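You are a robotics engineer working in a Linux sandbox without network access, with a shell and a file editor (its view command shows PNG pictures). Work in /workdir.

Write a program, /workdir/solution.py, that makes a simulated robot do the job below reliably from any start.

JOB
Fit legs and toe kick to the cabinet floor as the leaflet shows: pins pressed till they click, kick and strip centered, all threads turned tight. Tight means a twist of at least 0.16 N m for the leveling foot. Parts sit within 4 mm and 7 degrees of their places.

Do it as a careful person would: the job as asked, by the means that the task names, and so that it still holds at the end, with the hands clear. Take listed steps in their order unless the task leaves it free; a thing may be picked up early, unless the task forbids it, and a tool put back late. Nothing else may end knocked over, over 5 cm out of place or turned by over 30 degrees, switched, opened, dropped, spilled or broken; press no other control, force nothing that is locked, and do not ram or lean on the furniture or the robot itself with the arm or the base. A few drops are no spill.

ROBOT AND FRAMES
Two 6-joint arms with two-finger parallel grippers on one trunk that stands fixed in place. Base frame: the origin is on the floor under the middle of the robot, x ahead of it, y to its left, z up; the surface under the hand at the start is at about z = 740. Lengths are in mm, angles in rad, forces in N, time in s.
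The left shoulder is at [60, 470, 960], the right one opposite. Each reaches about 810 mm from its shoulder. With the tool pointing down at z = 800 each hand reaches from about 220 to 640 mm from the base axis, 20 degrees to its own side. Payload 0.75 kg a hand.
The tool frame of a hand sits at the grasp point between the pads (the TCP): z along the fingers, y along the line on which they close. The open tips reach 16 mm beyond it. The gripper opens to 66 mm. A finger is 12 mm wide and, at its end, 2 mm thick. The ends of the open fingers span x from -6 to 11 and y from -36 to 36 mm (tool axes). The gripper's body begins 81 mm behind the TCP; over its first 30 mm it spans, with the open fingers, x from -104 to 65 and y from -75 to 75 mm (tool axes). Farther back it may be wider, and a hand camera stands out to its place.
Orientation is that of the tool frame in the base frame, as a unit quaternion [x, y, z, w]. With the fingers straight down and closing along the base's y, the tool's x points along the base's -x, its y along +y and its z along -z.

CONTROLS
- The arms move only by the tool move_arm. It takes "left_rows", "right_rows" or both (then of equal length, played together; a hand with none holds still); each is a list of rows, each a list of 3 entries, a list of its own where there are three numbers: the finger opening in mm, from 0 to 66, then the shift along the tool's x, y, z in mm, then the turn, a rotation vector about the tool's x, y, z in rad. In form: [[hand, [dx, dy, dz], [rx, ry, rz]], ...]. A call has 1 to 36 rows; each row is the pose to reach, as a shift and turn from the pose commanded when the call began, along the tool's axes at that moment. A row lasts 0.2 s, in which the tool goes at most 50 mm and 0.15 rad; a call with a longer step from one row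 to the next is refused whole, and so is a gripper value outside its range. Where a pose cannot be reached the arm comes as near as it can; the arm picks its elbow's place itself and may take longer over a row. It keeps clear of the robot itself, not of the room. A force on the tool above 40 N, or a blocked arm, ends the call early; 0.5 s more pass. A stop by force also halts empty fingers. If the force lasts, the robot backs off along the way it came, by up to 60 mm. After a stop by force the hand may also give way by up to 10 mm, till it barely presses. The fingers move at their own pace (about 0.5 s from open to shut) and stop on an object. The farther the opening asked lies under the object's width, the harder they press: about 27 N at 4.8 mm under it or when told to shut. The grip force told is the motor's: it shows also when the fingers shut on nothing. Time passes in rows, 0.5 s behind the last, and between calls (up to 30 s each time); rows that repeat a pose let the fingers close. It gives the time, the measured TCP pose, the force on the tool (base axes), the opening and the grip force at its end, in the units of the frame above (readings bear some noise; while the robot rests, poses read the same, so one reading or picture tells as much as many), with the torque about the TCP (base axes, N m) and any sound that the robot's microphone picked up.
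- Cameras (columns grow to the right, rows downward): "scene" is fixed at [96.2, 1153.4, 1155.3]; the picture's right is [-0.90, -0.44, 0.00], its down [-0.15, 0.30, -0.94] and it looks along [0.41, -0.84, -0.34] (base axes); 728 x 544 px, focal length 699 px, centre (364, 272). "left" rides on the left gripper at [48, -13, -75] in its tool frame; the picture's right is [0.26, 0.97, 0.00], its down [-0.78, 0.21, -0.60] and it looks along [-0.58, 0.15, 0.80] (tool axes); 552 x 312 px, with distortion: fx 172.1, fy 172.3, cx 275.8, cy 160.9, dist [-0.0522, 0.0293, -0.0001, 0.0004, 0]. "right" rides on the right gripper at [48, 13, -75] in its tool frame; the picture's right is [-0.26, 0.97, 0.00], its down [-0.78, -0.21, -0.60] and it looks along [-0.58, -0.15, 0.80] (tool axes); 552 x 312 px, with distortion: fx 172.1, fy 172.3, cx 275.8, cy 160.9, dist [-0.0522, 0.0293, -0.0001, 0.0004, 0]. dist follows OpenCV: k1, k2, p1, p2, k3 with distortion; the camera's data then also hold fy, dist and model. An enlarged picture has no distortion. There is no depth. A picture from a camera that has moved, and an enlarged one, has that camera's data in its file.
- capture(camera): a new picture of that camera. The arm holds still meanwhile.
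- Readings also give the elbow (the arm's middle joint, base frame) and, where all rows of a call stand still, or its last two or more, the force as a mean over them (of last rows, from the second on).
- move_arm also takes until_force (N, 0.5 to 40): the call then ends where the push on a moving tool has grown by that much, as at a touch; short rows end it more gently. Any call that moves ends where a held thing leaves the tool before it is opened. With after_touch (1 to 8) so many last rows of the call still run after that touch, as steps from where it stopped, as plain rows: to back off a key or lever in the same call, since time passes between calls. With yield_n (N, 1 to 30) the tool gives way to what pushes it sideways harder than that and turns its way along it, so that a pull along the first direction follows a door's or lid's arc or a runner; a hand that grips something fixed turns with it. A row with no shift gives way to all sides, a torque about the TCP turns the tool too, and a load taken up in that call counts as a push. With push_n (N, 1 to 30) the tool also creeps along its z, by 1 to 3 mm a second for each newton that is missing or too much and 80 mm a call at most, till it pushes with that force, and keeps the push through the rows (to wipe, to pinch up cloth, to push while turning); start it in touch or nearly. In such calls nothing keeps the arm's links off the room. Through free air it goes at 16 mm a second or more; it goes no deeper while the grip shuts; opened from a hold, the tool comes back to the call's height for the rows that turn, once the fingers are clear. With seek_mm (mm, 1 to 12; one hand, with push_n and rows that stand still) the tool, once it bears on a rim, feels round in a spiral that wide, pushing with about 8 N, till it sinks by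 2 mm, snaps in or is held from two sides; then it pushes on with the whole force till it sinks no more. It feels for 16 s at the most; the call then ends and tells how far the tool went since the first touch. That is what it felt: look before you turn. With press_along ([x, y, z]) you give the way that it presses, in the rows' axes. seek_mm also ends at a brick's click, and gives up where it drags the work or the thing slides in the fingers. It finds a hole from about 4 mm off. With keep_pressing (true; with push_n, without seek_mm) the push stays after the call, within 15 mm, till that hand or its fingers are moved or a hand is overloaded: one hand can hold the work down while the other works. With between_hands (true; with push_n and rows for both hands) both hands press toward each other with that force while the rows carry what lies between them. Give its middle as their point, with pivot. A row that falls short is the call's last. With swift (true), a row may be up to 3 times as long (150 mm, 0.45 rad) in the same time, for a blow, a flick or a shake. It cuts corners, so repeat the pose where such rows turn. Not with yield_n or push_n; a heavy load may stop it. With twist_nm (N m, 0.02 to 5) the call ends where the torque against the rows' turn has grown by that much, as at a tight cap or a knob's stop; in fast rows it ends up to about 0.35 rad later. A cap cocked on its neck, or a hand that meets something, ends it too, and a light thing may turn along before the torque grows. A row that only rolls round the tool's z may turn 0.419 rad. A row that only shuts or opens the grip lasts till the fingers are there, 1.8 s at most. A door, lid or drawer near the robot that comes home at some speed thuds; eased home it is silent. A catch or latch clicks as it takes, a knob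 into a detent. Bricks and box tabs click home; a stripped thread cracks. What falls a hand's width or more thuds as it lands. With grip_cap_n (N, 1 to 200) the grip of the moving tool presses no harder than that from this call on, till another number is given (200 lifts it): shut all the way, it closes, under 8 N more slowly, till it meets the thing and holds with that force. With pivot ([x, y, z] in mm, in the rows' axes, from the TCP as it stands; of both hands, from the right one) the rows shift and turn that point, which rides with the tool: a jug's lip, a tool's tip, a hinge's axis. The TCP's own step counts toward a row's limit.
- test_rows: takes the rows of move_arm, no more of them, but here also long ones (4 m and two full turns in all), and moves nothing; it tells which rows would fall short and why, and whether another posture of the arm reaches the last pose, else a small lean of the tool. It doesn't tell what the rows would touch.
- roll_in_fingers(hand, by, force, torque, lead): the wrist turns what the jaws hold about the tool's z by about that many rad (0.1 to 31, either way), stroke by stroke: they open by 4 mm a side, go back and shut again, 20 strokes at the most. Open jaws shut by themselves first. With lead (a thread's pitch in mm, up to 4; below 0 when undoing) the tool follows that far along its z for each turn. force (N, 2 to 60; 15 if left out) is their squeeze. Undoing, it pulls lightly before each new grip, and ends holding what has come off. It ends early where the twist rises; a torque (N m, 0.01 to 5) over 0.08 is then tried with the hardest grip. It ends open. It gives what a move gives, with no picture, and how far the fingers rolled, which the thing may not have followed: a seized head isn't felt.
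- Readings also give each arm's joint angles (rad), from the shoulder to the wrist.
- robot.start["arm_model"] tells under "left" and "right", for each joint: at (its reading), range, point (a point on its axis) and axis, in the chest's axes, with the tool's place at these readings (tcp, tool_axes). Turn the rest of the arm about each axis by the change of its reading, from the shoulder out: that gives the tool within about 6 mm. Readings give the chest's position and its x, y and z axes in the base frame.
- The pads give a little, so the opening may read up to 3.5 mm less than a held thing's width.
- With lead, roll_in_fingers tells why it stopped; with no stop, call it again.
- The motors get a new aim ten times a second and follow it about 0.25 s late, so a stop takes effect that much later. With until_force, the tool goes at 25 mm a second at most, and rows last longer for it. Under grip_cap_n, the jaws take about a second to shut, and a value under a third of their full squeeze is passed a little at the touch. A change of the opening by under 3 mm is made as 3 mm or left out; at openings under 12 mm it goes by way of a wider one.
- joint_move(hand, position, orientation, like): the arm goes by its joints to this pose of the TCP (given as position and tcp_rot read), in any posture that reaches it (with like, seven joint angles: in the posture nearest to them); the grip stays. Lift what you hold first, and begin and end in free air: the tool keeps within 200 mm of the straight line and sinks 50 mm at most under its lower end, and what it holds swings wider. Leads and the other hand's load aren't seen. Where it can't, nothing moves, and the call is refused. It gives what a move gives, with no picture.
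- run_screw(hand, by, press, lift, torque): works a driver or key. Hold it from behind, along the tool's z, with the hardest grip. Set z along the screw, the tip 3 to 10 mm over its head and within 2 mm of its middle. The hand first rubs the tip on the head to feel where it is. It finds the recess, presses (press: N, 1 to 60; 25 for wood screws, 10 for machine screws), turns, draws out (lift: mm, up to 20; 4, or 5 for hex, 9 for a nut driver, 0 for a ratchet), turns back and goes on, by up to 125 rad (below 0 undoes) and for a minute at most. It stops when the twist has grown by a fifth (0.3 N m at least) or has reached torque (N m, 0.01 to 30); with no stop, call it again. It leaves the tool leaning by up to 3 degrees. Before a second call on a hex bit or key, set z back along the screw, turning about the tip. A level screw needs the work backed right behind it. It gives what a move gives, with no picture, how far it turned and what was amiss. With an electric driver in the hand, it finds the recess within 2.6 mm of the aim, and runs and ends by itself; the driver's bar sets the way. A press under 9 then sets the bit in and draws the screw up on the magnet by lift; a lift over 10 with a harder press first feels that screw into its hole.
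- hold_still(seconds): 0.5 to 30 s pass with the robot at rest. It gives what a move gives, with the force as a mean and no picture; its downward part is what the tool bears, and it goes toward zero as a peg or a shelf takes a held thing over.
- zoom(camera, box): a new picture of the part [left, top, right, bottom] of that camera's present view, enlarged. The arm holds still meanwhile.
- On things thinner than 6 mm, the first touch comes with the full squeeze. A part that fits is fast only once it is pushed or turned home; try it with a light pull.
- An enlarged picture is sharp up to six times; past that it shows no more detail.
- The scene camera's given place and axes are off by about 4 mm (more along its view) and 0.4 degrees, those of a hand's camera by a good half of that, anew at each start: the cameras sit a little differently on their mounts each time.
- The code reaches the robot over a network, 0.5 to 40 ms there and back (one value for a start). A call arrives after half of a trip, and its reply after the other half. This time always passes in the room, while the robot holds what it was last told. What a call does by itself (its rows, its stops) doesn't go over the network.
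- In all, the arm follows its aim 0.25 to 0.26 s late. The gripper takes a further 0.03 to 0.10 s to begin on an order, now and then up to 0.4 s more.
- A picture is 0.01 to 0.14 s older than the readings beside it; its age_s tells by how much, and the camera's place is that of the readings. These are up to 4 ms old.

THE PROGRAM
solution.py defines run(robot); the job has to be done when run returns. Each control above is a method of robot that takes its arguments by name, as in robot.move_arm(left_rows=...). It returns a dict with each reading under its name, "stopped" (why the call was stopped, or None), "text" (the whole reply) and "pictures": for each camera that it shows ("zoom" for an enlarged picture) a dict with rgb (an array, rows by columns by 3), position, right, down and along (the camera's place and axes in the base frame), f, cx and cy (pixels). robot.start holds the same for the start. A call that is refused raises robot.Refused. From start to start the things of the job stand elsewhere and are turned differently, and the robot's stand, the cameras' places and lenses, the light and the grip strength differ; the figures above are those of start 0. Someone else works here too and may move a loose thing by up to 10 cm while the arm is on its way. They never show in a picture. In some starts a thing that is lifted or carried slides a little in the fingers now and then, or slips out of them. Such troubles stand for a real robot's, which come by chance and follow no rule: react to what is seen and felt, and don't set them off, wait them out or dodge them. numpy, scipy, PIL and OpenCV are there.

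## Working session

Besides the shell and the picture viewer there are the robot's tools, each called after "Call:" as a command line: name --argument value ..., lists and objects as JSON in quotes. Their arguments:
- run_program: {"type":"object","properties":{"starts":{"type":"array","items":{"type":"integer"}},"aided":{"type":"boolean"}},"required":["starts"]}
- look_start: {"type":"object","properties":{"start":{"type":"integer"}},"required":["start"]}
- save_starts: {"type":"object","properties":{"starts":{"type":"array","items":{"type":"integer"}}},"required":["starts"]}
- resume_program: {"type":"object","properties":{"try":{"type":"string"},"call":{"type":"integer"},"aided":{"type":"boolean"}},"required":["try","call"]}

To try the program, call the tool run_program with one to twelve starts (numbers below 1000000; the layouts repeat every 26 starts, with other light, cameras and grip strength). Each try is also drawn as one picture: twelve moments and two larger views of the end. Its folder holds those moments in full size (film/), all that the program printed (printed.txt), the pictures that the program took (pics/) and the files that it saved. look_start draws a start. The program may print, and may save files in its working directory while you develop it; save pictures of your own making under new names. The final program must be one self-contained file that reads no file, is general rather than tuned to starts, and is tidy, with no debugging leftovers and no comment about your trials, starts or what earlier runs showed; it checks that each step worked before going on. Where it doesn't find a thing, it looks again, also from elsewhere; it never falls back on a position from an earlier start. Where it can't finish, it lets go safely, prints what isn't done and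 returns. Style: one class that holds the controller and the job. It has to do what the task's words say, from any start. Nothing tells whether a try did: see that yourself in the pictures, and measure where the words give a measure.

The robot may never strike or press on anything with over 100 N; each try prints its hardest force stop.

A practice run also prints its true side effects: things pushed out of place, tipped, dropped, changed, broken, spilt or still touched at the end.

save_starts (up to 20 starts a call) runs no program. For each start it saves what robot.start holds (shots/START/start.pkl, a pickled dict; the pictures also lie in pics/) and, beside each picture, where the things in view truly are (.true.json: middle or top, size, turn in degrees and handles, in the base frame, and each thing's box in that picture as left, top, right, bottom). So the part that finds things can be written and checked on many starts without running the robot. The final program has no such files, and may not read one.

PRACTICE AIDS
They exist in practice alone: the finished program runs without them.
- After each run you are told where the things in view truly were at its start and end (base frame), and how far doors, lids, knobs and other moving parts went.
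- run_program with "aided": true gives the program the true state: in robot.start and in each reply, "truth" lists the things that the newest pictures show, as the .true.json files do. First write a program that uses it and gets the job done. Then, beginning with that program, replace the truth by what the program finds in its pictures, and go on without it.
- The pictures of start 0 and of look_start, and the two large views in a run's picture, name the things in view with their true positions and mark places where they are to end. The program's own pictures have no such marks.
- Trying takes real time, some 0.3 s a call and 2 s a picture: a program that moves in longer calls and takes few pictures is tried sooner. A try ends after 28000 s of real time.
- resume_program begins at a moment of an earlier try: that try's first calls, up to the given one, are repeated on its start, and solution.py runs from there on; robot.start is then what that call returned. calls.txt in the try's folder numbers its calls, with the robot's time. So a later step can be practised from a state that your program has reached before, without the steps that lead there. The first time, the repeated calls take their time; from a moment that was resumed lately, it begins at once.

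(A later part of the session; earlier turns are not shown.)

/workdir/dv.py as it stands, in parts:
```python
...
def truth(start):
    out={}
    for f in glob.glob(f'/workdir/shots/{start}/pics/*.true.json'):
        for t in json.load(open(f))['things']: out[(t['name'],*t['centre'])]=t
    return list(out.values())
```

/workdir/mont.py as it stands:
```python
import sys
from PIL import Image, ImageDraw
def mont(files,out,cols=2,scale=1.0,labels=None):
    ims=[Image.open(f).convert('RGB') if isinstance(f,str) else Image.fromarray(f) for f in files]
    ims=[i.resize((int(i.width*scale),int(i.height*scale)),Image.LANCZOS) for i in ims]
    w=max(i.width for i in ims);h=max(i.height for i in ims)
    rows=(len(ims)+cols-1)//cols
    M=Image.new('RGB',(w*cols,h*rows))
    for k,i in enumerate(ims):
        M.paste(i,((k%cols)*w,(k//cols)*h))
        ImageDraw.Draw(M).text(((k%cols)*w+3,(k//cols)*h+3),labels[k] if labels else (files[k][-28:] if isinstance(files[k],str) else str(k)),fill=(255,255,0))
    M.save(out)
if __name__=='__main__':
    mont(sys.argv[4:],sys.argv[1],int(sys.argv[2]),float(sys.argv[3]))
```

```bash
cd /workdir; cat src/e_grasp.py src/f_arm.py src/g_look.py
```

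```text
# ---------------------------------------------------------------- ways to hold a part

# Point on the part, line along which the fingers close, width there, and where that point lies on the pads (x, z).
PINCHES = {
    'socket': [((0, 0, 15), axis, 36.9, (PAD_X, 8)) for axis in (EX, EY)],
    'pin': [((0, 0, 7), EY, 16., (PAD_X, 12))],
    'leg': [((0, 0, 72), EY, 28., (PAD_X, 2))],
    'clip': [((0, 0, 14), EX, 37., (PAD_X, 7))],
    'foot': [((0, 0, 20), EY, 46., (0, 7))],
    'kick': [((x, 0, 62), EY, 12., (PAD_X, 4)) for x in (0, 25, -25)],
    'strip': [((x, 0, 9), EY, 19.2, (PAD_X, 11)) for x in (0, 25, -25)],
}


@lru_cache(None)
def holds(kind):
    """All ways to hold a part: its pose in the tool frame and the width between the pads."""
    found = []
    for point, axis, width, (x, z) in PINCHES[kind]:
        for y in (axis, -axis):
            for angle in np.arange(-180, 180, 5) * DEG:
                way = turn(y * angle) @ -EZ
                T = inv(frame(point, np.transpose([np.cross(y, way), y, way])) @ frame([-x, 0, -z]))
                if distance(SHAPES[kind], apply(inv(T), hand_points(2 * int(width / 2) + 4))).min() > .2:
                    found.append(Record(T=T, width=width, point=np.array(point, float)))
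    return found


def twins(kind, T):
    """The poses that look the same as T."""
    count = FOLDS.get(kind, 1) or 24
    return [T @ frame(R=turn(EZ * 2 * PI * k / count)) for k in range(count)]


def over(value, limit, scale):
    return (max(value - limit, 0) / scale) ** 2


def strain(q, T):
    """How awkward a posture is: a leaning tool, a stretched elbow, a straight or far turned wrist."""
    return (over(angle_between(T[:3, 2], -EZ), 0, .5) + over(.75, q[2], .25) + over(.6, q[4], .25)
            + over(abs(q[3]), 1.2, .6) + over(abs(q[5]), 1.6, .9) + over(q[4], 1.85, .2))

SWEEPS = {
    'left': [(560, 130), (680, 200), (760, 400), (730, 620), (650, 400), (610, 640), (530, 400), (490, 640),
             (410, 400), (380, 640), (300, 400), (290, 620)],
    'right': [(560, 20), (680, -90), (670, -320), (550, -110), (550, -340), (430, -90), (430, -340), (310, -90), (310, -320)],
}


class Trouble(Exception):
    """A step did not go as planned."""


class CabinetBase:
    """Controls both arms and does the job."""

    def __init__(self, robot):
        self.robot = robot
        self.arms = {hand: Record(error=np.zeros(18), opening=66., held=None, white=None, trim=np.zeros(6), play=PLAY) for hand in SIDE}
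        self.things = [Record(kind='platform', T=frame(), fitted=False)]
        self.panel = None
        self.sightings = []
        self.note(robot.start)
        for hand, arm in self.arms.items():
            picture = robot.start['pictures'][hand]
            axes = Rotation.from_matrix(np.transpose([picture['right'], picture['down'], picture['along']]))
            arm.lens = Record(f=picture['f'], centre=np.array([picture['cx'], picture['cy']]),
                              size=np.array(picture['rgb'].shape[1::-1]))
            arm.given_mount = inv(arm.read) @ frame(picture['position'], axes.as_matrix())
            arm.mount = arm.finger_mount = arm.given_mount
            arm.command = arm.read

    # ------------------------------------------------------------ readings

    def note(self, reply):
        for hand, arm in self.arms.items():
            if hand + '_position' in reply:
                q = np.delete(reply[hand + '_joint angles'], 2)
                arm.read = frame(reply[hand + '_position'], forward(hand, q)[:3, :3])
                arm.q = inverse(hand, arm.read)
                arm.width = reply[hand + '_opening']
                arm.force = np.array(reply.get(hand + '_mean force', reply[hand + '_force']))
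                arm.torque = np.array(reply[hand + '_wrist_torque'])
        return reply

    def pose_at(self, hand, q):
        """Where the tool truly is at read joint angles q."""
        return forward(hand, q + joint_error(hand, q, self.arms[hand].error))

    def tool(self, hand):
        return self.pose_at(hand, self.arms[hand].q)

    def joints_for(self, hand, T, slack=0.):
        """Joint readings that put the tool truly at T, or None where the arm can't."""
        true = inverse(hand, T)
        if ((true < LOWEST_JOINTS - .12) | (true > HIGHEST_JOINTS + .12)).any():
            return None
        error = self.arms[hand].error
        q = true - joint_error(hand, true - error[:6], error)
        inside = (q > LOWEST_JOINTS - slack).all() and (q < HIGHEST_JOINTS + slack).all()
        return q if inside and true[2] > LOWEST_JOINTS[2] - slack else None

    # ------------------------------------------------------------ free space

    def clearance(self, points, skip=()):
        """How far points stay from the table and the known things, up to 40 mm."""
        least = min(40., points[:, 2].min() - TABLE)
        low, high = points.min(0) - least, points.max(0) + least
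        carried = [arm.held.thing for arm in self.arms.values() if arm.held]
        for thing in self.things:
            s = SHAPES[thing.kind]
            middle = apply(thing.T, s.middle)
            reach = abs(thing.T[:3, :3]) @ (s.high - s.middle)
            if (middle + reach < low).any() or (middle - reach > high).any():
                continue
            near = points[(abs(points - middle) < reach + max(least, 0)).all(1)]
            if len(near) and not any(thing is other for other in (*skip, *carried)):
                least = min(least, distance(s, apply(inv(thing.T), near)).min())
        return least

    def bulk(self, hand, opening=None, held=True):
        """Points of the hand and what it holds, in the tool frame."""
        arm = self.arms[hand]
        points = hand_points(2 * int(np.ceil((max(arm.opening, arm.width) if opening is None else opening) / 2)))
        if held and arm.held:
            points = np.vstack([points, apply(arm.held.T, part_points(arm.held.thing.kind))])
        return points

    def line(self, hand, A, B, step=25.):
        """Joint path on which the tool goes straight from A to B, or None."""
        way = gap(B, A)
        count = int(max(1, np.ceil(norm(way[:3]) / step), np.ceil(norm(way[3:]) / .12)))
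        path = [self.joints_for(hand, nudged(A, way * k / count), .06) for k in range(1, count + 1)]
        return None if any(q is None for q in path) else path

    def raised(self, hand, T, height):
        """Joint path from T up to a height, drawing in where the arm is too short for that."""
        if height <= T[2, 3]:
            return []
        inward = unit((shoulder(hand) - T[:3, 3] + T[:3, 2] * HAND) * [1, 1, 0])
        for pull in (0, 15, 30, 60, 100, -40):
            path = self.line(hand, T, moved(T, EZ * (height - T[2, 3]) + inward * pull))
            if path:
                return path
        return None

    def route(self, hand, goal, skip=()):
        """The lowest joint path to a tool pose that keeps clear of everything, or None."""
        start, q_start, q_goal = self.tool(hand), self.arms[hand].q, self.joints_for(hand, goal, .06)
        if q_goal is None:
            return None
        points = self.bulk(hand)
        ends = [(T[:3, 3], self.clearance(apply(T, points), skip) - 1.5) for T in (start, goal)]
        low = min(start[2, 3], goal[2, 3])
        for height in low + np.array([0, 25, 50, 80, 110, 150, 190, 240, 300]):
            up, down = self.raised(hand, start, height), self.raised(hand, goal, height)
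            if up is None or down is None:
                continue
            a, b = [q_start, *up][-1], [q_goal, *down][-1]
            way = gap(forward(hand, b), forward(hand, a))
            count = int(max(1, norm(way[:3]) / 22, abs(b - a).sum() / .22))
            path = [*up, *(a + (b - a) * k / count for k in range(1, count + 1)), *[q_goal, *down][-2::-1]]
            for q in path:
                T = self.pose_at(hand, q)
                need = min(16, *(max(free, 0) + .05 * norm(T[:3, 3] - p) for p, free in ends))
                if self.clearance(apply(T, points), skip) < need:
                    break
            else:
                return path
        return None

    # ------------------------------------------------------------ motion

    def send(self, hand, poses, **options):
        """Command poses (as the motors read them), one a row; tells whether the call ran through."""
        arm = self.arms[hand]
        steps = [inv(arm.command) @ T for T in poses]
        rows = [[float(arm.opening), s[:3, 3].tolist(), rotvec(s).tolist()] for s in steps]
        reply = self.note(self.robot.move_arm(**{hand + '_rows': rows}, **options))
        whole = not reply['stopped'] and 'out of reach' not in reply['text']
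        arm.command = poses[-1] if whole and 'push_n' not in options else arm.read
        arm.reply = reply
        return whole

    def follow(self, hand, path, pace=1., **options):
        """Run along a joint path, starting and ending gently."""
        arm = self.arms[hand]
        knots = np.array([inverse(hand, arm.command), *path])
        poses = [forward(hand, q) for q in knots]
        ways = np.array([gap(b, a) for a, b in zip(poses, poses[1:])])
        cost = np.maximum(np.linalg.norm(ways[:, :3], axis=1) / 44, np.linalg.norm(ways[:, 3:], axis=1) / .12)
        cost = np.r_[0, np.cumsum(np.maximum(cost, abs(np.diff(knots, axis=0)).max(1) / .2) + 1e-6)] / pace
        speeds = np.ones(int(np.ceil(cost[-1] + .9)))
        speeds[[0, -1]] = .55
        marks = np.cumsum(speeds) / speeds.sum() * cost[-1]
        rows = [forward(hand, [np.interp(m, cost, j) for j in knots.T]) for m in marks]
        while rows:
            turned = [norm(rotvec(inv(arm.command) @ T)) for T in rows[:36]]
            count = next((k for k, a in enumerate(turned) if a > 1.7), len(turned))
            if not self.send(hand, rows[:count], **options):
                return False
            rows = rows[count:]
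        return True

    def travel(self, hand, goal, skip=(), pace=1.):
        path = self.route(hand, goal, skip)
        if path is None:
            raise Trouble('no free way for the %s hand' % hand)
        if not self.follow(hand, [q + self.arms[hand].trim for q in path], pace):
            raise Trouble('the %s hand was stopped on its way' % hand)

    def set_fingers(self, hand, opening, **options):
        arm = self.arms[hand]
        arm.opening = float(np.clip(opening, 0, 66))
        self.send(hand, [arm.command], **options)

    def park(self, hand):
        goal = frame([300, 520 * SIDE[hand], 1010], pointing(0))
        if norm(self.tool(hand)[:3, 3] - goal[:3, 3]) > 30:
            self.travel(hand, goal)

    # ------------------------------------------------------------ looking

    def snap(self, hand, box):
        """An enlarged picture of a part of the hand camera's view."""
        arm = self.arms[hand]
        picture = self.robot.zoom(camera=hand, box=[float(b) for b in box])['pictures']['zoom']
        axes = Rotation.from_matrix(np.transpose([picture['right'], picture['down'], picture['along']]))
        arm.read = frame(picture['position'], axes.as_matrix()) @ inv(arm.given_mount)
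        arm.q = inverse(hand, arm.read)
        view = make_view(picture, None)
        view.hand, view.q, view.width = hand, arm.q, int(round(arm.width))
        self.locate(view)
        return view

    def locate(self, view):
        """Give a view its camera pose, as far as the arm's errors are known by now."""
        view.tool = self.pose_at(view.hand, view.q)
        view.T = view.tool @ self.arms[view.hand].mount
        view.screens = [(fingers(view.width, 1.5), view.tool)]
        view.white = self.arms[view.hand].white

    def look(self, hand, points, margin=10.):
        """A picture enlarged around world points, with a margin in mm."""
        lens = self.arms[hand].lens
        uv, depth = project(Record(T=self.tool(hand) @ self.arms[hand].mount, f=lens.f, centre=lens.centre), points)
        pad = margin * lens.f / np.maximum(depth[:, None], 40)
        low, high = np.clip((uv - pad).min(0), 0, lens.size), np.clip((uv + pad).max(0), 0, lens.size)
        half = lens.size / 2 * np.clip(((high - low) / lens.size).max(), 1 / 5.5, 1)
        middle = np.clip((low + high) / 2, half, lens.size - half)
        return self.snap(hand, [*(middle - half), *(middle + half)])

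    def viewpoint(self, hand, aim, reach, R):
        """The tool pose with axes R from which aim shows just above the finger tips, reach away."""
        sight = R @ unit([-.2, .08 * SIDE[hand], 1])
        return frame(aim - sight * reach - R @ self.arms[hand].mount[:3, 3], R)

    def overlook(self, hand, aim, reach=330., yaw=0., tilt=0., roll=0.):
        """Go to look down on a point, leaning more where the arm is short, and take a wide picture."""
        away = np.asarray(aim) - shoulder(hand)
        outward = np.cross(unit(away * [1, 1, 0]), EZ)
        for lean in np.array([0, 8, 16, 24, 32, 40, -10, -20]) * DEG:
            goal = self.viewpoint(hand, aim, reach, turn(outward * lean) @ pointing(yaw, tilt, roll))
            if self.joints_for(hand, goal) is not None and self.clearance(apply(goal, self.bulk(hand))) > 25:
                self.travel(hand, goal)
                size = self.arms[hand].lens.size
                return self.snap(hand, size[[0, 1, 0, 1]] * [.24, 0, .76, .52])
        return None

    # ------------------------------------------------------------ calibration

    def measure_fingers(self, hand):
        """Fix the camera's place on the hand by where it sees the finger tips."""
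        arm = self.arms[hand]
        view = self.look(hand, apply(self.tool(hand), [[0, -36, 8], [0, 36, 8]]), 14)
        view.T, view.screens = arm.given_mount, []
        model, prior = finger_tips(arm.width), spread(2.5, .2, lever=FINGER_TIP)
        tips = max((fit(model, frame(), prior, [view], blur=9, start=frame([x, y, 0]))
                    for x in (-2.5, 0, 2.5) for y in (-2.5, 0, 2.5)), key=lambda found: found.score)
        if tips.score > .6:
            arm.mount = arm.finger_mount = moved(arm.given_mount, FINGER_TIP - apply(tips.T, FINGER_TIP))
        return tips.score > .6

    def panel_guesses(self, view):
        """Poses of the panel that would explain a blue label in the view."""
        r, g, b = np.moveaxis(view.rgb + 1, 2, 0)
        blue = cv2.morphologyEx(((b > 1.15 * r) & (b > .95 * g)).astype(np.uint8), cv2.MORPH_CLOSE, np.ones((3, 3)))
        for contour in cv2.findContours(blue, cv2.RETR_EXTERNAL, cv2.CHAIN_APPROX_NONE)[0]:
            middle, size, angle = cv2.minAreaRect(on_plane(view, contour[:, 0], PANEL_TOP)[:, :2].astype(np.float32))
            if 95 < max(size) < 175 and 10 < min(size) < 34:
                for half in (0, PI):
                    R = turn(EZ * (angle * DEG + half + (size[0] < size[1]) * PI / 2))
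                    yield frame([*middle, PANEL_TOP], R) @ frame([0, -62, 0])

    def sight_panel(self, view):
        """Find the panel in a view however wrong the arm reads, and learn the arm's errors from it."""
        panel, loose = SHAPES['panel'], spread(40, 8)
        best = fit(panel, self.panel.T, loose, [view], blur=12) if self.panel else Record(score=0)
        for guess in self.panel_guesses(view):
            for tilt in np.array([(0, 0), (4, 0), (-4, 0), (0, 4), (0, -4), (5, 5), (-5, 5), (5, -5), (-5, -5)]) * DEG:
                if best.score < .62:
                    start = nudged(guess @ frame([0, 62, 0]), np.r_[0, 0, 0, tilt, 0]) @ frame([0, -62, 0])
                    best = max(best, fit(panel, start, loose, [view], blur=14), key=lambda found: found.score)
        if best.score < .55 or best.seen < 120:
            return False
        if self.panel is None:
            self.panel = Record(kind='panel', T=upright(best.T, PANEL_TOP), fitted=True)
            self.things.append(self.panel)
        noise = best.cov + spread(.5, .07, lever=view.T[:3, 3] - best.T[:3, 3])
        self.sightings.append((view.hand, view.q, inv(view.T) @ best.T, np.linalg.cholesky(np.linalg.inv(noise)).T))
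        self.solve_errors()
        return True

    def solve_errors(self):
        """The joint errors, camera turns and panel pose that best explain all sightings of the panel."""
        scale = np.r_[np.r_[2, 2, 2, 4, 4, 4, np.full(6, .5), np.full(6, .25), np.full(3, .25)] * DEG, .15, .15, .3]
        tips, panel = frame(FINGER_TIP), self.panel.T

        def unpack(x):
            for arm, part in zip(self.arms.values(), x[3:].reshape(2, -1) * scale):
                arm.error = part[:18]
                arm.mount = tips @ frame(part[21:], turn(part[18:21])) @ inv(tips) @ arm.finger_mount
            self.panel.T = nudged(panel, np.r_[x[:2], 0, 0, 0, x[2] * DEG])

        def misfit(x):
            unpack(x)
            return np.concatenate([x[3:]] + [
                weight @ gap(self.pose_at(hand, q) @ self.arms[hand].mount @ seen, self.panel.T)
                for hand, q, seen, weight in self.sightings])

        unpack(least_squares(misfit, np.zeros(3 + 2 * len(scale)), loss='soft_l1', f_scale=2., max_nfev=15).x)

    def calibrate(self, hand):
        """Look at the panel from several postures; returns the views."""
        side, views, good = SIDE[hand], [], 0
        for aim in ((430, 130), (380, 60), (380, 220), (480, 130), (330, 130), (430, -40), (430, 320)):
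            if self.panel is None:
                views.append(self.overlook(hand, [*aim, TABLE], 350, -.6 * side))
                if views[-1] and not self.sight_panel(views[-1]):
                    self.sight_panel(self.snap(hand, [0, 0, *self.arms[hand].lens.size]))
        if self.panel is None:
            raise Trouble('the panel was not found')
        for yaw, tilt, roll, reach in ((-50, 0, 0, 330), (5, 10, -22, 300), (-110, 18, 12, 300), (-165, -10, 20, 300),
                                       (-70, -15, 0, 300), (-30, 25, 15, 320), (-90, 5, -15, 330), (-10, 0, 0, 330)):
            if good < 5:
                aim = self.panel.T[:3, 3] + [15, 20 * side, 0]
                views.append(self.overlook(hand, aim, reach, yaw * DEG * side, tilt * DEG, roll * DEG * side))
                good += bool(views[-1]) and self.sight_panel(views[-1])
        if good < 3:
            raise Trouble('the %s hand could not be calibrated' % hand)
        return [view for view in views if view]

    def sweep(self, hand, spots):
        views = [self.overlook(hand, [*spot, TABLE]) for spot in spots]
        return [view for view in views if view]

    def survey(self):
        """Calibrate both arms, take pictures of the whole table and find the things on it."""
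        views = []
        self.park('right')
        for hand, spots in SWEEPS.items():
            for yaw, y in ((0, 420), (-1, 300), (-.5, 150)):
                self.overlook(hand, [400, y * SIDE[hand], TABLE], yaw=yaw * SIDE[hand])
                if self.measure_fingers(hand):
                    break
            self.set_fingers(hand, 0)
            own = self.calibrate(hand) + self.sweep(hand, spots)
            self.park(hand)
            self.arms[hand].white = table_colour(own, self.panel.T)
            views += own
        for view in views:
            self.locate(view)
        for kind in ('kick', 'strip', 'block'):
            bar = find_bar(kind, views, screens_of(self.things), TABLE + 6 * (kind == 'kick'))
            if bar.score > .45:
                self.things.append(bar)
                if kind == 'kick':
                    self.things.append(Record(kind='stand', T=moved(bar.T, -6 * EZ), fitted=False))
                    self.things.append(find_leaflet(views, bar.T[:3, 3], screens_of(self.things)))
        for kind in ('pin', 'socket', 'foot', 'clip', 'leg'):
            self.things += find_parts(kind, views, self.things, LOOKS[kind][0])
        return views

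    def rediscover(self, thing, place, fallen=False):
        """Look for a part that is not where it was: around a place at first, then all over the table."""
        self.things = [other for other in self.things if other is not thing]
        near = 'left' if place[1] > 0 else 'right'
        views, best = [], Record(score=0.)
        for hand, spots in [(near, place[:2] + np.array([(55, 0), (-55, 0)])),
                            (near, place[:2] + np.array([(130, 90), (130, -90), (-110, 90), (-110, -90)])),
                            *((hand, [*SWEEPS[hand], (430, 130), (310, 130)]) for hand in sorted(SIDE, key=near.__ne__))]:
            self.park(OTHER[hand])
            self.arms[hand].opening = 0.
            views += self.sweep(hand, spots)
            for downs, panel in [(None, None), (DOWNS[thing.kind], None), (DOWNS[thing.kind], self.panel)][:3 if fallen else 1]:
                if thing.kind in ('kick', 'strip'):
                    found = [find_bar(thing.kind, views, screens_of(self.things), thing.T[2, 3])]
                else:
                    found = find_parts(thing.kind, views, self.things, 1, downs, panel)
                best = max([best, *found], key=lambda part: part.score)
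            if best.score > .52:
                thing.T = best.T
                self.things.append(thing)
                return
        raise Trouble('a %s was not found again' % thing.kind)
```

```bash
cd /workdir; cat src/h_plan.py src/i_pick.py src/j_place.py dbg.py exp.py dv.py
```

```text
    # ------------------------------------------------------------ planning

    def stances(self, hand, kind, poses, choices, rise=45.):
        """For each hold the (strain, part pose) pairs, best first, in which the arm reaches the part."""
        found = []
        for hold in choices:
            back, options = inv(hold.T), []
            for T in poses:
                tool = T @ back
                q = self.joints_for(hand, tool) if tool[2, 2] < -.45 and abs(tool[2, 1]) < .2 else None
                if q is not None and self.joints_for(hand, moved(tool, EZ * rise)) is not None:
                    options.append((strain(q, tool), T))
            found.append(sorted(options, key=lambda option: option[0]))
        return found

    def roomy(self, options, hold, thing, slack):
        """The best of the options once the room for the opened hand is counted, or None."""
        best, points = None, apply(inv(hold.T), hand_points(2 * int((hold.width + slack) / 2)))
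        for cost, T in options:
            if best and cost >= best[0]:
                break
            room = self.clearance(apply(T, points), [thing])
            cost += over(9, room, 4)
            if room > .5 and (not best or cost < best[0]):
                best = cost, T
        return best

    def moves(self, thing, sources, goals, hands, rise=45.):
        """The best single carry of a part from one of the sources to one of the goals, or None."""
        options = []
        for hand in hands:
            choices = holds(thing.kind)
            picks = self.stances(hand, thing.kind, sources, choices)
            choices, picks = [h for h, p in zip(choices, picks) if p], [p for p in picks if p]
            places = self.stances(hand, thing.kind, goals, choices, rise)
            options += [(p[0][0] + 1.5 * g[0][0] + abs(h.point[0]) / 25, hand, h, p, g)
                        for h, p, g in zip(choices, picks, places) if g]
        best = None
        for least, hand, hold, pick, place in sorted(options, key=lambda option: option[0]):
            if best and least >= best.cost:
                break
            pick = self.roomy(pick, hold, thing, 14)
            place = pick and self.roomy(place, hold, thing, 8)
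            if place:
                cost = pick[0] + 1.5 * place[0] + abs(hold.point[0]) / 25
                if not best or cost < best.cost:
                    best = Record(cost=cost, hand=hand, hold=hold, source=pick[1], goal=place[1])
        return best

    # ------------------------------------------------------------ fine motion

    def glide(self, hand, path, pace=.3, load=0., **options):
        """Follow a joint path with the aim led by what sag and friction hold back, and by load at its end."""
        arm = self.arms[hand]
        lead = arm.trim + arm.play * np.clip((path[-1] - path[0]) / (.5 * arm.play), -1, 1)
        return self.follow(hand, [*(q + lead for q in path), path[-1] + lead + load], pace, **options)

    def slide_to(self, hand, goal, pace=.3, load=0., start=None):
        """Move the tool straight to a pose."""
        path = self.line(hand, self.tool(hand) if start is None else start, goal)
        if path is None:
            raise Trouble('the %s hand cannot reach its aim' % hand)
        first = self.arms[hand].q if start is None else self.joints_for(hand, start, .1)
        if not self.glide(hand, [first, *path], pace, load):
            raise Trouble('the %s hand met something' % hand)
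        return path[-1] - self.arms[hand].q

    def lower(self, hand, goal, lift=15., pace=.4):
        """Come down on a pose from lift above it, every joint moving, so that friction acts the same each time."""
        arm = self.arms[hand]
        q, top = self.joints_for(hand, goal, .08), self.joints_for(hand, moved(goal, EZ * lift), .15)
        if q is None or top is None:
            raise Trouble('the %s hand cannot reach its aim' % hand)
        way = np.where(abs(q - top) < 1.5 * arm.play, 1.5 * arm.play * np.where(q - top < -.004, -1, 1), q - top)
        back = arm.trim + arm.play * np.sign(q - way - arm.q)
        lead = arm.trim + arm.play * np.sign(way)
        if not self.follow(hand, [arm.q + back, q - way + back, q - way + lead, q + lead], pace):
            raise Trouble('the %s hand met something' % hand)
        return q - arm.q

    def learn(self, hand, short, share=1.):
        arm = self.arms[hand]
        arm.trim = np.clip(arm.trim + share * short, -.07, .07)

    def load(self, hand, force, point):
        """How far the joints' aims must lie ahead to press with force at a world point."""
        _, axes, pivots = chain(hand, self.arms[hand].q)
        return np.cross(axes, (point - pivots) / 1000) @ force / STIFFNESS

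    def settle(self, hand, goal, point=FINGER_TIP, sideways=1., upright=1.5, tries=4):
        """Bring a point of the tool to where it belongs at goal, learning what the soft joints leave undone."""
        for attempt in range(tries):
            short = self.lower(hand, goal) if attempt or self.tool(hand)[2, 3] < goal[2, 3] + 12 else self.slide_to(hand, goal, .4)
            miss = apply(goal, point) - apply(self.tool(hand), point)
            self.learn(hand, short, .8 if attempt < 2 else .5)
            if norm(miss[:2]) < sideways and abs(miss[2]) < upright:
                break
        return miss

    def hover(self, hand, goal, skip=()):
        """Travel to above a pose and come down on it."""
        above = moved(goal, EZ * 15)
        self.travel(hand, above if self.joints_for(hand, above, .06) is not None else goal, skip)
        self.learn(hand, self.lower(hand, goal, pace=.5))

    def rise(self, hand, height, pace=.5):
        path = self.raised(hand, self.tool(hand), self.tool(hand)[2, 3] + height)
        if not path or not self.glide(hand, [self.arms[hand].q, *path], pace):
            raise Trouble('the %s hand cannot rise' % hand)

    # ------------------------------------------------------------ picking

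    def nearby(self, place, skip=()):
        """Screens of the things around a place."""
        skip = (*skip, *(arm.held.thing for arm in self.arms.values() if arm.held))
        return screens_of([t for t in self.things if not any(t is other for other in skip)
                           and distance(SHAPES[t.kind], apply(inv(t.T), [place]))[0] < 110])

    def sight(self, hand, thing, T):
        """Look closely at a resting thing that should be at T."""
        s, tip = SHAPES[thing.kind], apply(self.tool(hand), FINGER_TIP)
        points = apply(T, part_points(thing.kind))
        view = self.look(hand, points[np.linalg.norm(points - tip, axis=1) < 150], 14)
        prior = spread([5, 5, 1.5], [.7, .7, 5], lever=apply(T, s.middle) - T[:3, 3])
        return fit(s, T, prior, [view], self.nearby(T[:3, 3], [thing]), view.f / 35), view

    def sight_held(self, hand, view=None, loose=1.):
        """Measure how the part lies in the fingers."""
        arm, held = self.arms[hand], self.arms[hand].held
        points = apply(held.T, part_points(held.thing.kind))
        view = view or self.look(hand, apply(self.tool(hand), points[np.linalg.norm(points, axis=1) < 130]), 8)
        own = Record(**{**vars(view), 'T': arm.mount, 'screens': [(fingers(view.width, .7), frame())]})
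        prior = spread([2 * loose, .5, 2 * loose], [.8, 3 * loose, .8], lever=apply(held.T, held.hold.point) - held.T[:3, 3])
        found = fit(SHAPES[held.thing.kind], held.T, prior, [own], (), loose * view.f / 60)
        if found.score > .45:
            held.T = found.T
        return found

    def pick(self, move, thing):
        """Take a part with the planned hold."""
        hand, hold = move.hand, move.hold
        arm, back = self.arms[hand], inv(hold.T)
        self.park(OTHER[hand])
        arm.opening = min(66., hold.width + 26)
        top = apply(move.source, part_points(thing.kind))[:, 2].max()
        height = max(top + 18 - apply(move.source @ back, FINGER_TIP)[2], 35)
        self.hover(hand, moved(move.source @ back, EZ * height))
        found, view = self.sight(hand, thing, move.source)
        if found.score < .5:
            self.rediscover(thing, middle_of(thing))
            return False
        thing.T = found.T
        arm.opening = hold.width + 14
        self.settle(hand, found.T @ back, apply(hold.T, hold.point), 1.5, 1.5, 3)
        grip = inv(self.tool(hand)) @ found.T
        grip[1, 3] -= apply(grip, hold.point)[1]
        self.set_fingers(hand, 0)
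        if not hold.width - 5 < arm.width < hold.width + 2.5:
            raise Trouble('the fingers missed the %s' % thing.kind)
        arm.held = Record(thing=thing, hold=hold, T=grip)
        self.rise(hand, 30)
        if self.sight_held(hand).score < .45:
            raise Trouble('the %s does not lie in the fingers as it should' % thing.kind)
        return True

    # ------------------------------------------------------------ placing

    def carried(self, hand):
        """Where the held part is."""
        return self.tool(hand) @ self.arms[hand].held.T

    def lookout(self, hand, target, above, focus):
        """A tool pose near above from which the target shows well around focus, past the held part."""
        arm, s = self.arms[hand], SHAPES[target.kind]
        points, others, best = self.bulk(hand), self.nearby(focus, [target]), (-1, None)
        for up, out, count in ((0, 0, 1), (5, 25, 6), (10, 50, 8), (45, 50, 8)):
            for angle in np.arange(count) * 2 * PI / count:
                T = moved(above, [out * np.cos(angle), out * np.sin(angle), up])
                if self.joints_for(hand, moved(T, EZ * 15)) is None or self.clearance(apply(T, points)) < 6:
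                    continue
                view = Record(T=T @ arm.mount, f=arm.lens.f * 3, centre=arm.lens.centre * 3, size=arm.lens.size * 3,
                              screens=[(fingers(int(arm.width), 1.5), T), (SHAPES[arm.held.thing.kind], T @ arm.held.T)])
                P, _, weight = visible_edges(view, s, target.T, others)
                worth = weight @ np.exp(-(np.linalg.norm(P - focus, axis=1) / 45) ** 2) * (1 - out / 250 - up / 200)
                best = max(best, (worth, T), key=lambda pair: pair[0])
        return above if best[1] is None else best[1]

    def sight_target(self, hand, target, focus, radius=50.):
        """Measure the held part and the thing that it goes to in one picture."""
        held = self.arms[hand].held
        own = apply(self.carried(hand), part_points(held.thing.kind))
        own = own[np.linalg.norm(own - self.tool(hand)[:3, 3], axis=1) < 110]
        theirs = apply(target.T, part_points(target.kind))
        view = self.look(hand, np.vstack([own, focus, theirs[np.linalg.norm(theirs - focus, axis=1) < radius]]), 6)
        if self.sight_held(hand, view).score < .45:
            raise Trouble('the %s does not lie in the fingers as it did' % held.thing.kind)
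        screens = [(SHAPES[held.thing.kind], self.carried(hand)), *self.nearby(focus, [target])]
        lean = 1. if target.kind in ('leg', 'clip', 'kick') else .25
        prior = spread([2.5, 2.5, .7], [lean, lean, 1.2], lever=focus - target.T[:3, 3])
        found = fit(SHAPES[target.kind], target.T, prior, [view], screens, view.f / 45)
        if found.score < .45:
            raise Trouble('the %s was not seen where it should be' % target.kind)
        return found.T

    def enter(self, hand, seat, entry, nose, tries=4):
        """Peck with the held part till its nose is in its opening, which it meets entry above its seat."""
        held, up = self.arms[hand].held, seat[:3, 2]
        back, point = inv(held.T), apply(held.T, nose)

        def tool_at(height):
            return moved(seat, up * height) @ back

        self.settle(hand, tool_at(entry + 4), point, .8, 1., 3)
        for attempt in range(tries):
            short = self.lower(hand, tool_at(entry - 2), 17, .3)
            miss = apply(seat, nose) - apply(self.carried(hand), nose)
            self.slide_to(hand, tool_at(entry - 6), .2, start=tool_at(entry - 2))
            height = (apply(self.carried(hand), nose) - apply(seat, nose)) @ up
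            log('  peck',miss,height-entry,self.arms[hand].force)
            if height < entry - 3:
                return True
            self.rise(hand, 8, .3)
            aim = self.joints_for(hand, moved(tool_at(entry - 2), miss * [1, 1, 0]), .1)
            self.learn(hand, aim - self.joints_for(hand, tool_at(entry - 2), .1), .7)
        return False

    def sink(self, hand, seat, force):
        """Take the held part down to its seat and press on it; returns how far above the seat it stays."""
        held = self.arms[hand].held
        now = self.carried(hand)
        height = (now[:3, 3] - seat[:3, 3]) @ seat[:3, 2]
        self.slide_to(hand, moved(now, -seat[:3, 2] * height) @ inv(held.T), .25,
                      self.load(hand, -force * seat[:3, 2], apply(now, held.hold.point)))
        return (self.carried(hand)[:3, 3] - seat[:3, 3]) @ seat[:3, 2]

    def relax(self, hand):
        """Stop pressing, without moving."""
        arm = self.arms[hand]
        self.follow(hand, [arm.q + arm.trim], .4)

    def release(self, hand, slack=10., lift=30.):
        arm = self.arms[hand]
        self.relax(hand)
        thing = arm.held.thing
        thing.T = self.carried(hand)
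        self.set_fingers(hand, arm.held.hold.width + slack)
        arm.held = None
        top = apply(thing.T, part_points(thing.kind))[:, 2].max()
        self.rise(hand, max(lift, top + 14 - apply(self.tool(hand), FINGER_TIP)[2]))


import sys, pickle, time, os, traceback, glob
np.set_printoptions(suppress=True,precision=1,linewidth=220)
_t0=time.time();_log=open('log.txt','a');_n=[0]
def log(*a):
    print(f'[{time.time()-_t0:4.0f} #{_n[0]}]',*[round(x,2) if isinstance(x,float) else x for x in a],file=_log,flush=True)
def slim(v): return dict(rgb=np.clip(v.raw,0,255).astype(np.uint8),f=v.f,cx=v.centre[0]+.5,cy=v.centre[1]+.5,T=v.T,tool=v.tool,hand=v.hand,q=v.q,width=v.width)
_mv=make_view
def make_view(p,T,screens=()):
    v=_mv(p,T,screens);v.raw=p['rgb'];v.n=_n[0];return v
class Count:
    def __init__(s,r): s._r=r
    def __getattr__(s,k):
        a=getattr(s._r,k)
        if k in('start','Refused'): return a
        def f(**kw):
            _n[0]+=1;r=a(**kw)
            if k not in('zoom','capture'):
                t=r['text'];extra=[l for l in t.split('\n') if not l.startswith(('left_','right_','chest','clock'))]
                print(_n[0],k,{a:b for a,b in kw.items() if 'rows' not in a},r.get('clock'),r['stopped'],' | '.join(extra)[:700],file=open('replies.txt','a'))
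            return r
        return f
def g6(A,B): return gap(A,B)*[1,1,1,57.3,57.3,57.3]
def save(j,name):
    pickle.dump(({k:v for k,v in vars(j).items() if k!='robot' and not callable(v)},_n[0]),open(f'{name}.state','wb'));log('STATE',name)
def restore(robot,f):
    d,n=pickle.load(open('/workdir/runs/'+f+'.state','rb'));j=CabinetBase.__new__(CabinetBase);vars(j).update(d);j.robot=Count(robot);_n[0]=n;j.note(robot.start)
    for a in j.arms.values(): vars(a).setdefault('play',PLAY)
    return j
def overlay(view,items,name,screens=()):
    im=(255*(np.clip(view.rgb,0,255)/255)**.6).astype(np.uint8);im=cv2.resize(im,None,fx=1.5,fy=1.5,interpolation=cv2.INTER_CUBIC)
    for s,T,col in items:
        P=visible_edges(view,s,T,screens)[0]
        for (u,v) in (project(view,P)[0]+.5)*1.5-.5: cv2.circle(im,(int(u*16),int(v*16)),12,col,-1,cv2.LINE_AA,4)
    os.makedirs('ov',exist_ok=True);cv2.imwrite(f'ov/{view.n:04d}_{name}.jpg',im[...,::-1])
_fit=fit;SHOW=[False]
def fit(s,T0,prior,views,screens=(),blur=4.,start=None):
    r=_fit(s,T0,prior,views,screens,blur,start)
    if SHOW[0] and len(views)==1 and hasattr(views[0],'n') and sys._getframe(1).f_code.co_name not in('agree','find_near'):
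        k=[k for k in SHAPES if SHAPES[k] is s];k=k[0] if k else 'x'
        overlay(views[0],[(s,T0,(255,0,0)),(s,r.T,(0,255,0))],k,screens);log('  fit',k,float(r.score),int(r.seen),g6(r.T,T0),'sd',np.round(np.sqrt(np.diag(r.cov))*[1,1,1,57.3,57.3,57.3]*10).astype(int))
    return r
def traced(name,show=lambda a,r:r):
    f=getattr(CabinetBase,name)
    def g(self,*a,**k):
        r=f(self,*a,**k);log(name,*show(self,a,r));return r
    setattr(CabinetBase,name,g)
traced('settle',lambda j,a,r:(r,'trim',(j.arms[a[0]].trim*1e3).round()))
traced('set_fingers',lambda j,a,r:(a[1],'->',j.arms[a[0]].width))
traced('rediscover',lambda j,a,r:(a[0].kind,middle_of(a[0])))
_send=CabinetBase.send
def _s(self,hand,poses,**o):
    r=_send(self,hand,poses,**o);a=self.arms[hand]
    pickle.dump((_n[0],hand,[inverse(hand,p) for p in poses],a.q,a.force,a.torque,r,bool(o)),open('moves.pkl','ab'));return r
CabinetBase.send=_s
def fit_one(j,kind,target,rel,entry,nose,focus,force=6):
    seat=target.T@rel
    M=[(j.moves(t,twins(kind,t.T),twins(kind,seat),['left','right'],entry+30),t) for t in j.things if t.kind==kind and not t.fitted];log([m and round(float(m.cost),2) for m,t in M])
    m,t=min([x for x in M if x[0]],key=lambda x:x[0].cost)
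    while not j.pick(m,t): m=j.moves(t,twins(kind,t.T),twins(kind,seat),['left','right'],entry+30)
    h=m.hand;arm=j.arms[h];rel=inv(target.T)@m.goal
    log(kind,h,'tilt',np.degrees(angle_between((m.source@inv(m.hold.T))[:3,2],-EZ)),np.degrees(angle_between((m.goal@inv(m.hold.T))[:3,2],-EZ)))
    f=apply(target.T@rel,focus)
    j.hover(h,j.lookout(h,target,moved(target.T@rel,EZ*(entry+12))@inv(arm.held.T),f))
    seat=j.sight_target(h,target,f)@rel
    j.hover(h,moved(seat,EZ*(entry+10))@inv(arm.held.T))
    return h,t,seat
def run(robot):
    j=restore(robot,'013_start0/survey');SHOW[0]=True
    for k in range(4):
        h,t,seat=fit_one(j,'socket',j.panel,SOCKET_SEATS[k],9,[0,0,-9],[5,0,0])
        log('enter',j.enter(h,seat,9,[0,0,-9]));log('sink',j.sink(h,seat,8),j.arms[h].force,g6(j.carried(h),seat))
        j.release(h);t.fitted=True;t.slot=k;log('after',g6(j.tool(h)@m0,seat) if 0 else '')
        r,v=j.sight(h,t,seat);t.T=r.T
    save(j,'sockets')
# dev helpers: load source modules, draw overlays
import glob,pickle,json,sys,os
for f in sorted(glob.glob('/workdir/src/[a-e]_*.py')): exec(compile(open(f).read(),f,'exec'))
np.set_printoptions(suppress=True,precision=2,linewidth=200)
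from mont import mont
def camT(p): return frame(p['position'],Rotation.from_matrix(np.array([p['right'],p['down'],p['along']]).T).as_matrix())
def loadpic(f):
    p=json.load(open(f[:-4]+'.json'));p['rgb']=cv2.imread(f)[...,::-1].copy();return p
def draw(view,items,scale=1,gamma=.7,screens=()):
    im=(255*(np.clip(view.rgb,0,255)/255)**gamma).astype(np.uint8)
    im=cv2.resize(im,None,fx=scale,fy=scale,interpolation=cv2.INTER_CUBIC)
    for it in items:
        s,T=it[:2];col=it[2] if len(it)>2 else (0,255,0)
        P,n,w=visible_edges(view,s,T,screens)
        for (u,v) in (project(view,P)[0]+.5)*scale-.5: cv2.circle(im,(int(u*16),int(v*16)),12,col,-1,cv2.LINE_AA,4)
    return im
def loadviews(run):
    S=pickle.load(open(f'/workdir/runs/{run}/survey.pkl','rb'));V=[]
    for d in S['views']:
        v=make_view(d,d['T'],[(fingers(d['width'],1.5),d['tool'])]);v.hand,v.tool,v.q,v.width=d['hand'],d['tool'],d['q'],d['width'];V.append(v)
    return S,V
def truth(start):
    out={}
    for f in glob.glob(f'/workdir/shots/{start}/pics/*.true.json'):
        for t in json.load(open(f))['things']: out[(t['name'],*t['centre'])]=t
    return list(out.values())
```

View /workdir/start0/pics/000_scene.png

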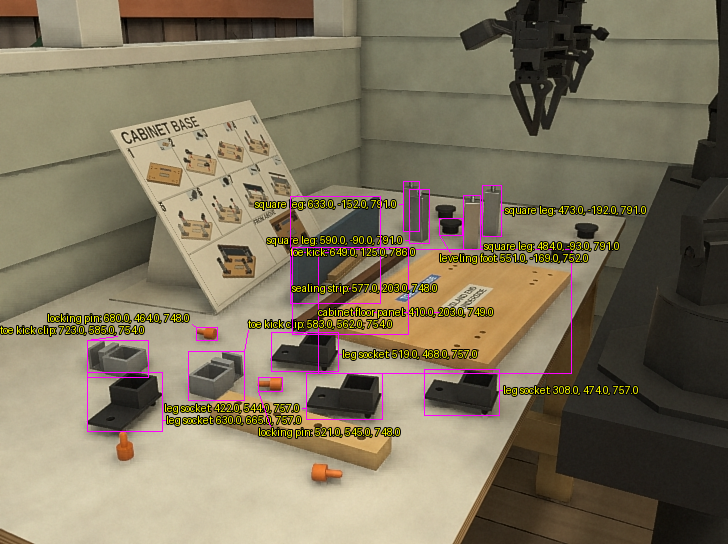

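```bash
cd /workdir; ls runs; ls runs/018_start0 runs/018_start0/film; cat runs/018_start0/log.txt | head -80; python3 -c "
exec(open('dv.py').read())
for t in truth(0): print(t)
"
```

```text
002_start0
003_start3
004_start3
005_start3
006_start3
007_start3
008_start3
009_start3
010_start3
011_start0
011_start10
011_start2
011_start5
012_start1
012_start3
012_start4
012_start7
013_start0
013_start10
013_start2
013_start5
014_start0
015_start0
016_start0
017_start0
018_start0
runs/018_start0:
calls.txt
film
film.png
log.txt
moves.pkl
ov
pics
printed.txt
replies.txt
sockets.state
solution.py

runs/018_start0/film:
00_99s.png
01_106s.png
02_120s.png
03_128s.png
04_136s.png
05_153s.png
06_161s.png
07_182s.png
08_192s.png
09_203s.png
10_225s.png
11_226s.png
[   4 #79] [0.69, 0.38, 0.38, 1.87]
[  12 #82]   fit socket 0.04 322 [-1.3  1.4  0.1 -0.2  0.2 -2.3] sd [2 3 5 5 4 4]
[  23 #86] rediscover socket [403.7 469.7 757.5]
[  32 #89]   fit socket 0.74 332 [-1.4  2.  -0.6 -0.1 -0.   0.3] sd [1 1 2 2 1 1]
[  35 #90] settle [ 0.6 -0.2 -0.6] trim [ -5.  -7.  -5. -34.  -1.  21.]
[  39 #91] set_fingers 0 -> 35.8
[  43 #93]   fit socket 0.72 278 [ 0.3  0.1 -0.3  0.3  0.3  0. ] sd [1 1 1 2 1 1]
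[  43 #93] socket left tilt 0.0 0.0
[  61 #97]   fit socket 0.66 276 [-0.1  0.  -0.  -0.2  0.  -0. ] sd [1 1 2 3 2 2]
[  61 #97]   fit panel 0.91 84 [-0.  -1.3  0.4 -0.   0.   0. ] sd [3 2 7 2 2 1]
[  72 #100] settle [-0.5  0.2  0.3] trim [ -3.  -5.  -6. -14.   2.   4.]
[  80 #102]   peck [-1.2  0.1 -7.9] -4.85 [-6.5  0.5  2.8]
[  80 #102] enter True
[  84 #103] sink -0.55 [-3.9  2.1 10.3] [ 0.1  0.4 -0.6  0.3  0.4 -0.3]
[  93 #105] set_fingers 46.9 -> 46.9
[  96 #106] after 
[  97 #107]   fit socket 0.71 338 [ 0.4 -0.2 -0.5 -0.2  0.1 -0.2] sd [1 1 2 1 2 1]
[  97 #107] [0.93, 0.38, 0.62]
[ 105 #110]   fit socket 0.73 351 [-0.4  0.5 -0.2 -0.3 -0.2  0.4] sd [1 1 2 2 1 1]
[ 116 #113] settle [0.4 0.  0.4] trim [ -5.  -7.  -5. -20.   3.   5.]
[ 122 #114] set_fingers 0 -> 35.8
[ 127 #116]   fit socket 0.7 280 [ 0.6  0.2 -2.5 -0.4  0.1 -0.3] sd [1 1 1 1 2 1]
[ 127 #116] socket left tilt 0.0 0.0
[ 141 #119]   fit socket 0.63 283 [-0.1  0.1  0.   0.  -0.1  0. ] sd [1 1 2 2 2 1]
[ 141 #119]   fit panel 0.92 157 [ 1.3  1.2  0.4 -0.   0.1 -0. ] sd [1 1 5 2 2 1]
[ 161 #124] settle [ 0.5 -1.  -0.1] trim [ -2. -14.  11.   0.  -9.  -3.]
[ 169 #126]   peck [ 0.4 -0.2 -7.2] -3.81 [-1.6  0.7  2.9]
[ 169 #126] enter True
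[ 174 #127] sink -0.53 [ 1.8 -2.8 16.6] [ 0.5  0.5 -0.5 -0.   0.1  0.3]
[ 183 #129] set_fingers 46.9 -> 46.9
[ 185 #130] after 
[ 186 #131]   fit socket 0.71 342 [ 0.7 -0.4  0.2 -0.2 -0.2  0.1] sd [1 1 2 1 2 1]
[ 186 #131] [0.69, 1.96]
[ 194 #134]   fit socket 0.77 329 [-1.1  1.9 -1.2 -0.1  0.1  0.3] sd [1 1 2 2 1 1]
[ 202 #137] settle [-0.8  0.1 -0.8] trim [ -9.  -1.  -4. -32.  -1.  17.]
[ 205 #138] set_fingers 0 -> 35.8
[ 208 #140]   fit socket 0.7 287 [ 0.5  0.2 -0.8  0.1 -0.1  0.2] sd [1 1 1 2 1 1]
[ 208 #140] socket left tilt 5.0 5.0
[ 222 #144]   fit socket 0.68 275 [-0.1 -0.  -0.  -0.1 -0.  -0.1] sd [1 1 2 3 2 2]
[ 222 #144]   fit panel 0.67 193 [-0.1  0.6 -1.1  0.1  0.1  0.2] sd [2 1 4 2 1 1]
[ 232 #147] settle [-0.3 -0.6  0.9] trim [ -2.  -3.  -3. -11.   3.   4.]
[ 240 #149]   peck [ 0.3 -0.2 -6.6] -6.06 [-2.6  1.6  3.1]
[ 240 #149] enter True
[ 243 #150] sink -0.36 [-4.3  2.  12.5] [ 0.3  0.3 -0.4  0.  -0.1  0.1]
[ 252 #152] set_fingers 46.9 -> 46.9
[ 254 #153] after 
[ 254 #154]   fit socket 0.76 303 [ 0.1  0.4 -0.1 -0.   0.1 -0.2] sd [1 1 2 2 2 1]
[ 254 #154] [0.62]
[ 265 #158]   fit socket 0.72 332 [ 1.2 -0.7  1.3 -0.2 -0.4  0.1] sd [1 1 2 1 2 1]
[ 276 #161] settle [-2.2  1.5 -2.9] trim [ -5. -16.  -9. -19.   1.   1.]
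[ 280 #162] set_fingers 0 -> 35.8
[ 284 #164]   fit socket 0.58 292 [-4.1  0.1 -3.1  0.2 -7.2  0. ] sd [1 1 1 2 2 1]
[ 284 #164] socket left tilt 5.0 5.0
[ 305 #167]   fit socket 0.56 290 [-0.   0.1  0.  -0.1  0.3  0. ] sd [1 1 2 2 3 2]
[ 305 #167]   fit panel 0.93 156 [ 0.4  3.  -1.1  0.1  0.1  0.3] sd [1 2 6 2 2 1]
[ 325 #171] settle [ 0.1 -0.1 -0.6] trim [-0. -5. -0.  0. -1. -3.]
[ 337 #173]   peck [-1.7 -0.5 -6.7] -5.46 [-1.   1.4  2.2]
[ 337 #173] enter True
[ 345 #174] sink 1.73 [-2.2  1.8 16.5] [ 1.9 -0.4  1.7 -0.1 -0.2 -0.2]
[ 356 #176] set_fingers 46.9 -> 46.9
[ 358 #177] after 
[ 359 #178]   fit socket 0.66 287 [ 0.4 -0.5  0.  -0.2  0.3 -0.2] sd [1 1 2 1 2 1]
[ 359 #178] STATE sockets
{'name': 'cabinet floor panel', 'centre': [410.0, 203.0, 749.0], 'size': [380.0, 250.0, 18.0], 'yaw': -94.0, 'tilt': 0, 'foot_top_z': [740.0, 758.0], 'box': [194, 19, 403, 187]}
{'name': 'leg socket', 'centre': [308.0, 474.0, 757.0], 'size': [77.0, 42.0, 35.0], 'yaw': 5.0, 'tilt': 0, 'foot_top_z': [740.0, 775.0], 'box': [408, 85, 463, 126]}
{'name': 'square leg', 'centre': [484.0, -93.0, 791.0], 'size': [28.0, 28.0, 102.0], 'yaw': -161.0, 'tilt': 0, 'foot_top_z': [740.0, 842.0]}
{'name': 'leg socket', 'centre': [422.0, 544.0, 757.0], 'size': [77.0, 42.0, 35.0], 'yaw': 14.0, 'tilt': 0, 'foot_top_z': [740.0, 775.0], 'box': [404, 144, 442, 171]}
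{'name': 'square leg', 'centre': [633.0, -152.0, 791.0], 'size': [28.0, 28.0, 102.0], 'yaw': 103.0, 'tilt': 0, 'foot_top_z': [740.0, 842.0], 'box': [101, 191, 130, 204]}
{'name': 'leg socket', 'centre': [519.0, 468.0, 757.0], 'size': [77.0, 42.0, 35.0], 'yaw': 13.0, 'tilt': 0, 'foot_top_z': [740.0, 775.0]}
{'name': 'square leg', 'centre': [473.0, -192.0, 791.0], 'size': [28.0, 28.0, 102.0], 'yaw': -84.0, 'tilt': 0, 'foot_top_z': [740.0, 842.0], 'box': [36, 102, 108, 126]}
{'name': 'leg socket', 'centre': [630.0, 665.0, 757.0], 'size': [77.0, 42.0, 35.0], 'yaw': 98.0, 'tilt': 0, 'foot_top_z': [740.0, 775.0], 'box': [392, 215, 406, 226]}
{'name': 'square leg', 'centre': [590.0, -90.0, 791.0], 'size': [28.0, 28.0, 102.0], 'yaw': -6.0, 'tilt': 0, 'foot_top_z': [740.0, 842.0]}
{'name': 'toe kick clip', 'centre': [723.0, 585.0, 754.0], 'size': [37.0, 64.0, 28.0], 'yaw': -84.0, 'tilt': 0, 'foot_top_z': [740.0, 768.0]}
{'name': 'toe kick clip', 'centre': [583.0, 562.0, 754.0], 'size': [37.0, 64.0, 28.0], 'yaw': -179.0, 'tilt': 0, 'foot_top_z': [740.0, 768.0], 'box': [374, 197, 390, 210]}
{'name': 'toe kick', 'centre': [649.0, 125.0, 786.0], 'size': [380.0, 12.0, 80.0], 'yaw': -84.0, 'tilt': 0, 'foot_top_z': [746.0, 826.0], 'box': [181, 189, 309, 224]}
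{'name': 'sealing strip', 'centre': [577.0, 203.0, 748.0], 'size': [380.0, 19.0, 16.0], 'yaw': -90.0, 'tilt': 0, 'foot_top_z': [740.0, 756.0], 'box': [201, 166, 339, 196]}
{'name': 'locking pin', 'centre': [521.0, 545.0, 748.0], 'size': [16.0, 16.0, 28.0], 'yaw': -152.0, 'tilt': 91, 'foot_top_z': [740.0, 756.0]}
{'name': 'leveling foot', 'centre': [551.0, -169.0, 752.0], 'size': [46.0, 46.0, 24.0], 'yaw': -69.0, 'tilt': 0, 'foot_top_z': [740.0, 764.0]}
{'name': 'locking pin', 'centre': [680.0, 464.0, 748.0], 'size': [16.0, 16.0, 28.0], 'yaw': -171.0, 'tilt': 91, 'foot_top_z': [740.0, 756.0], 'box': [340, 213, 346, 221]}
```

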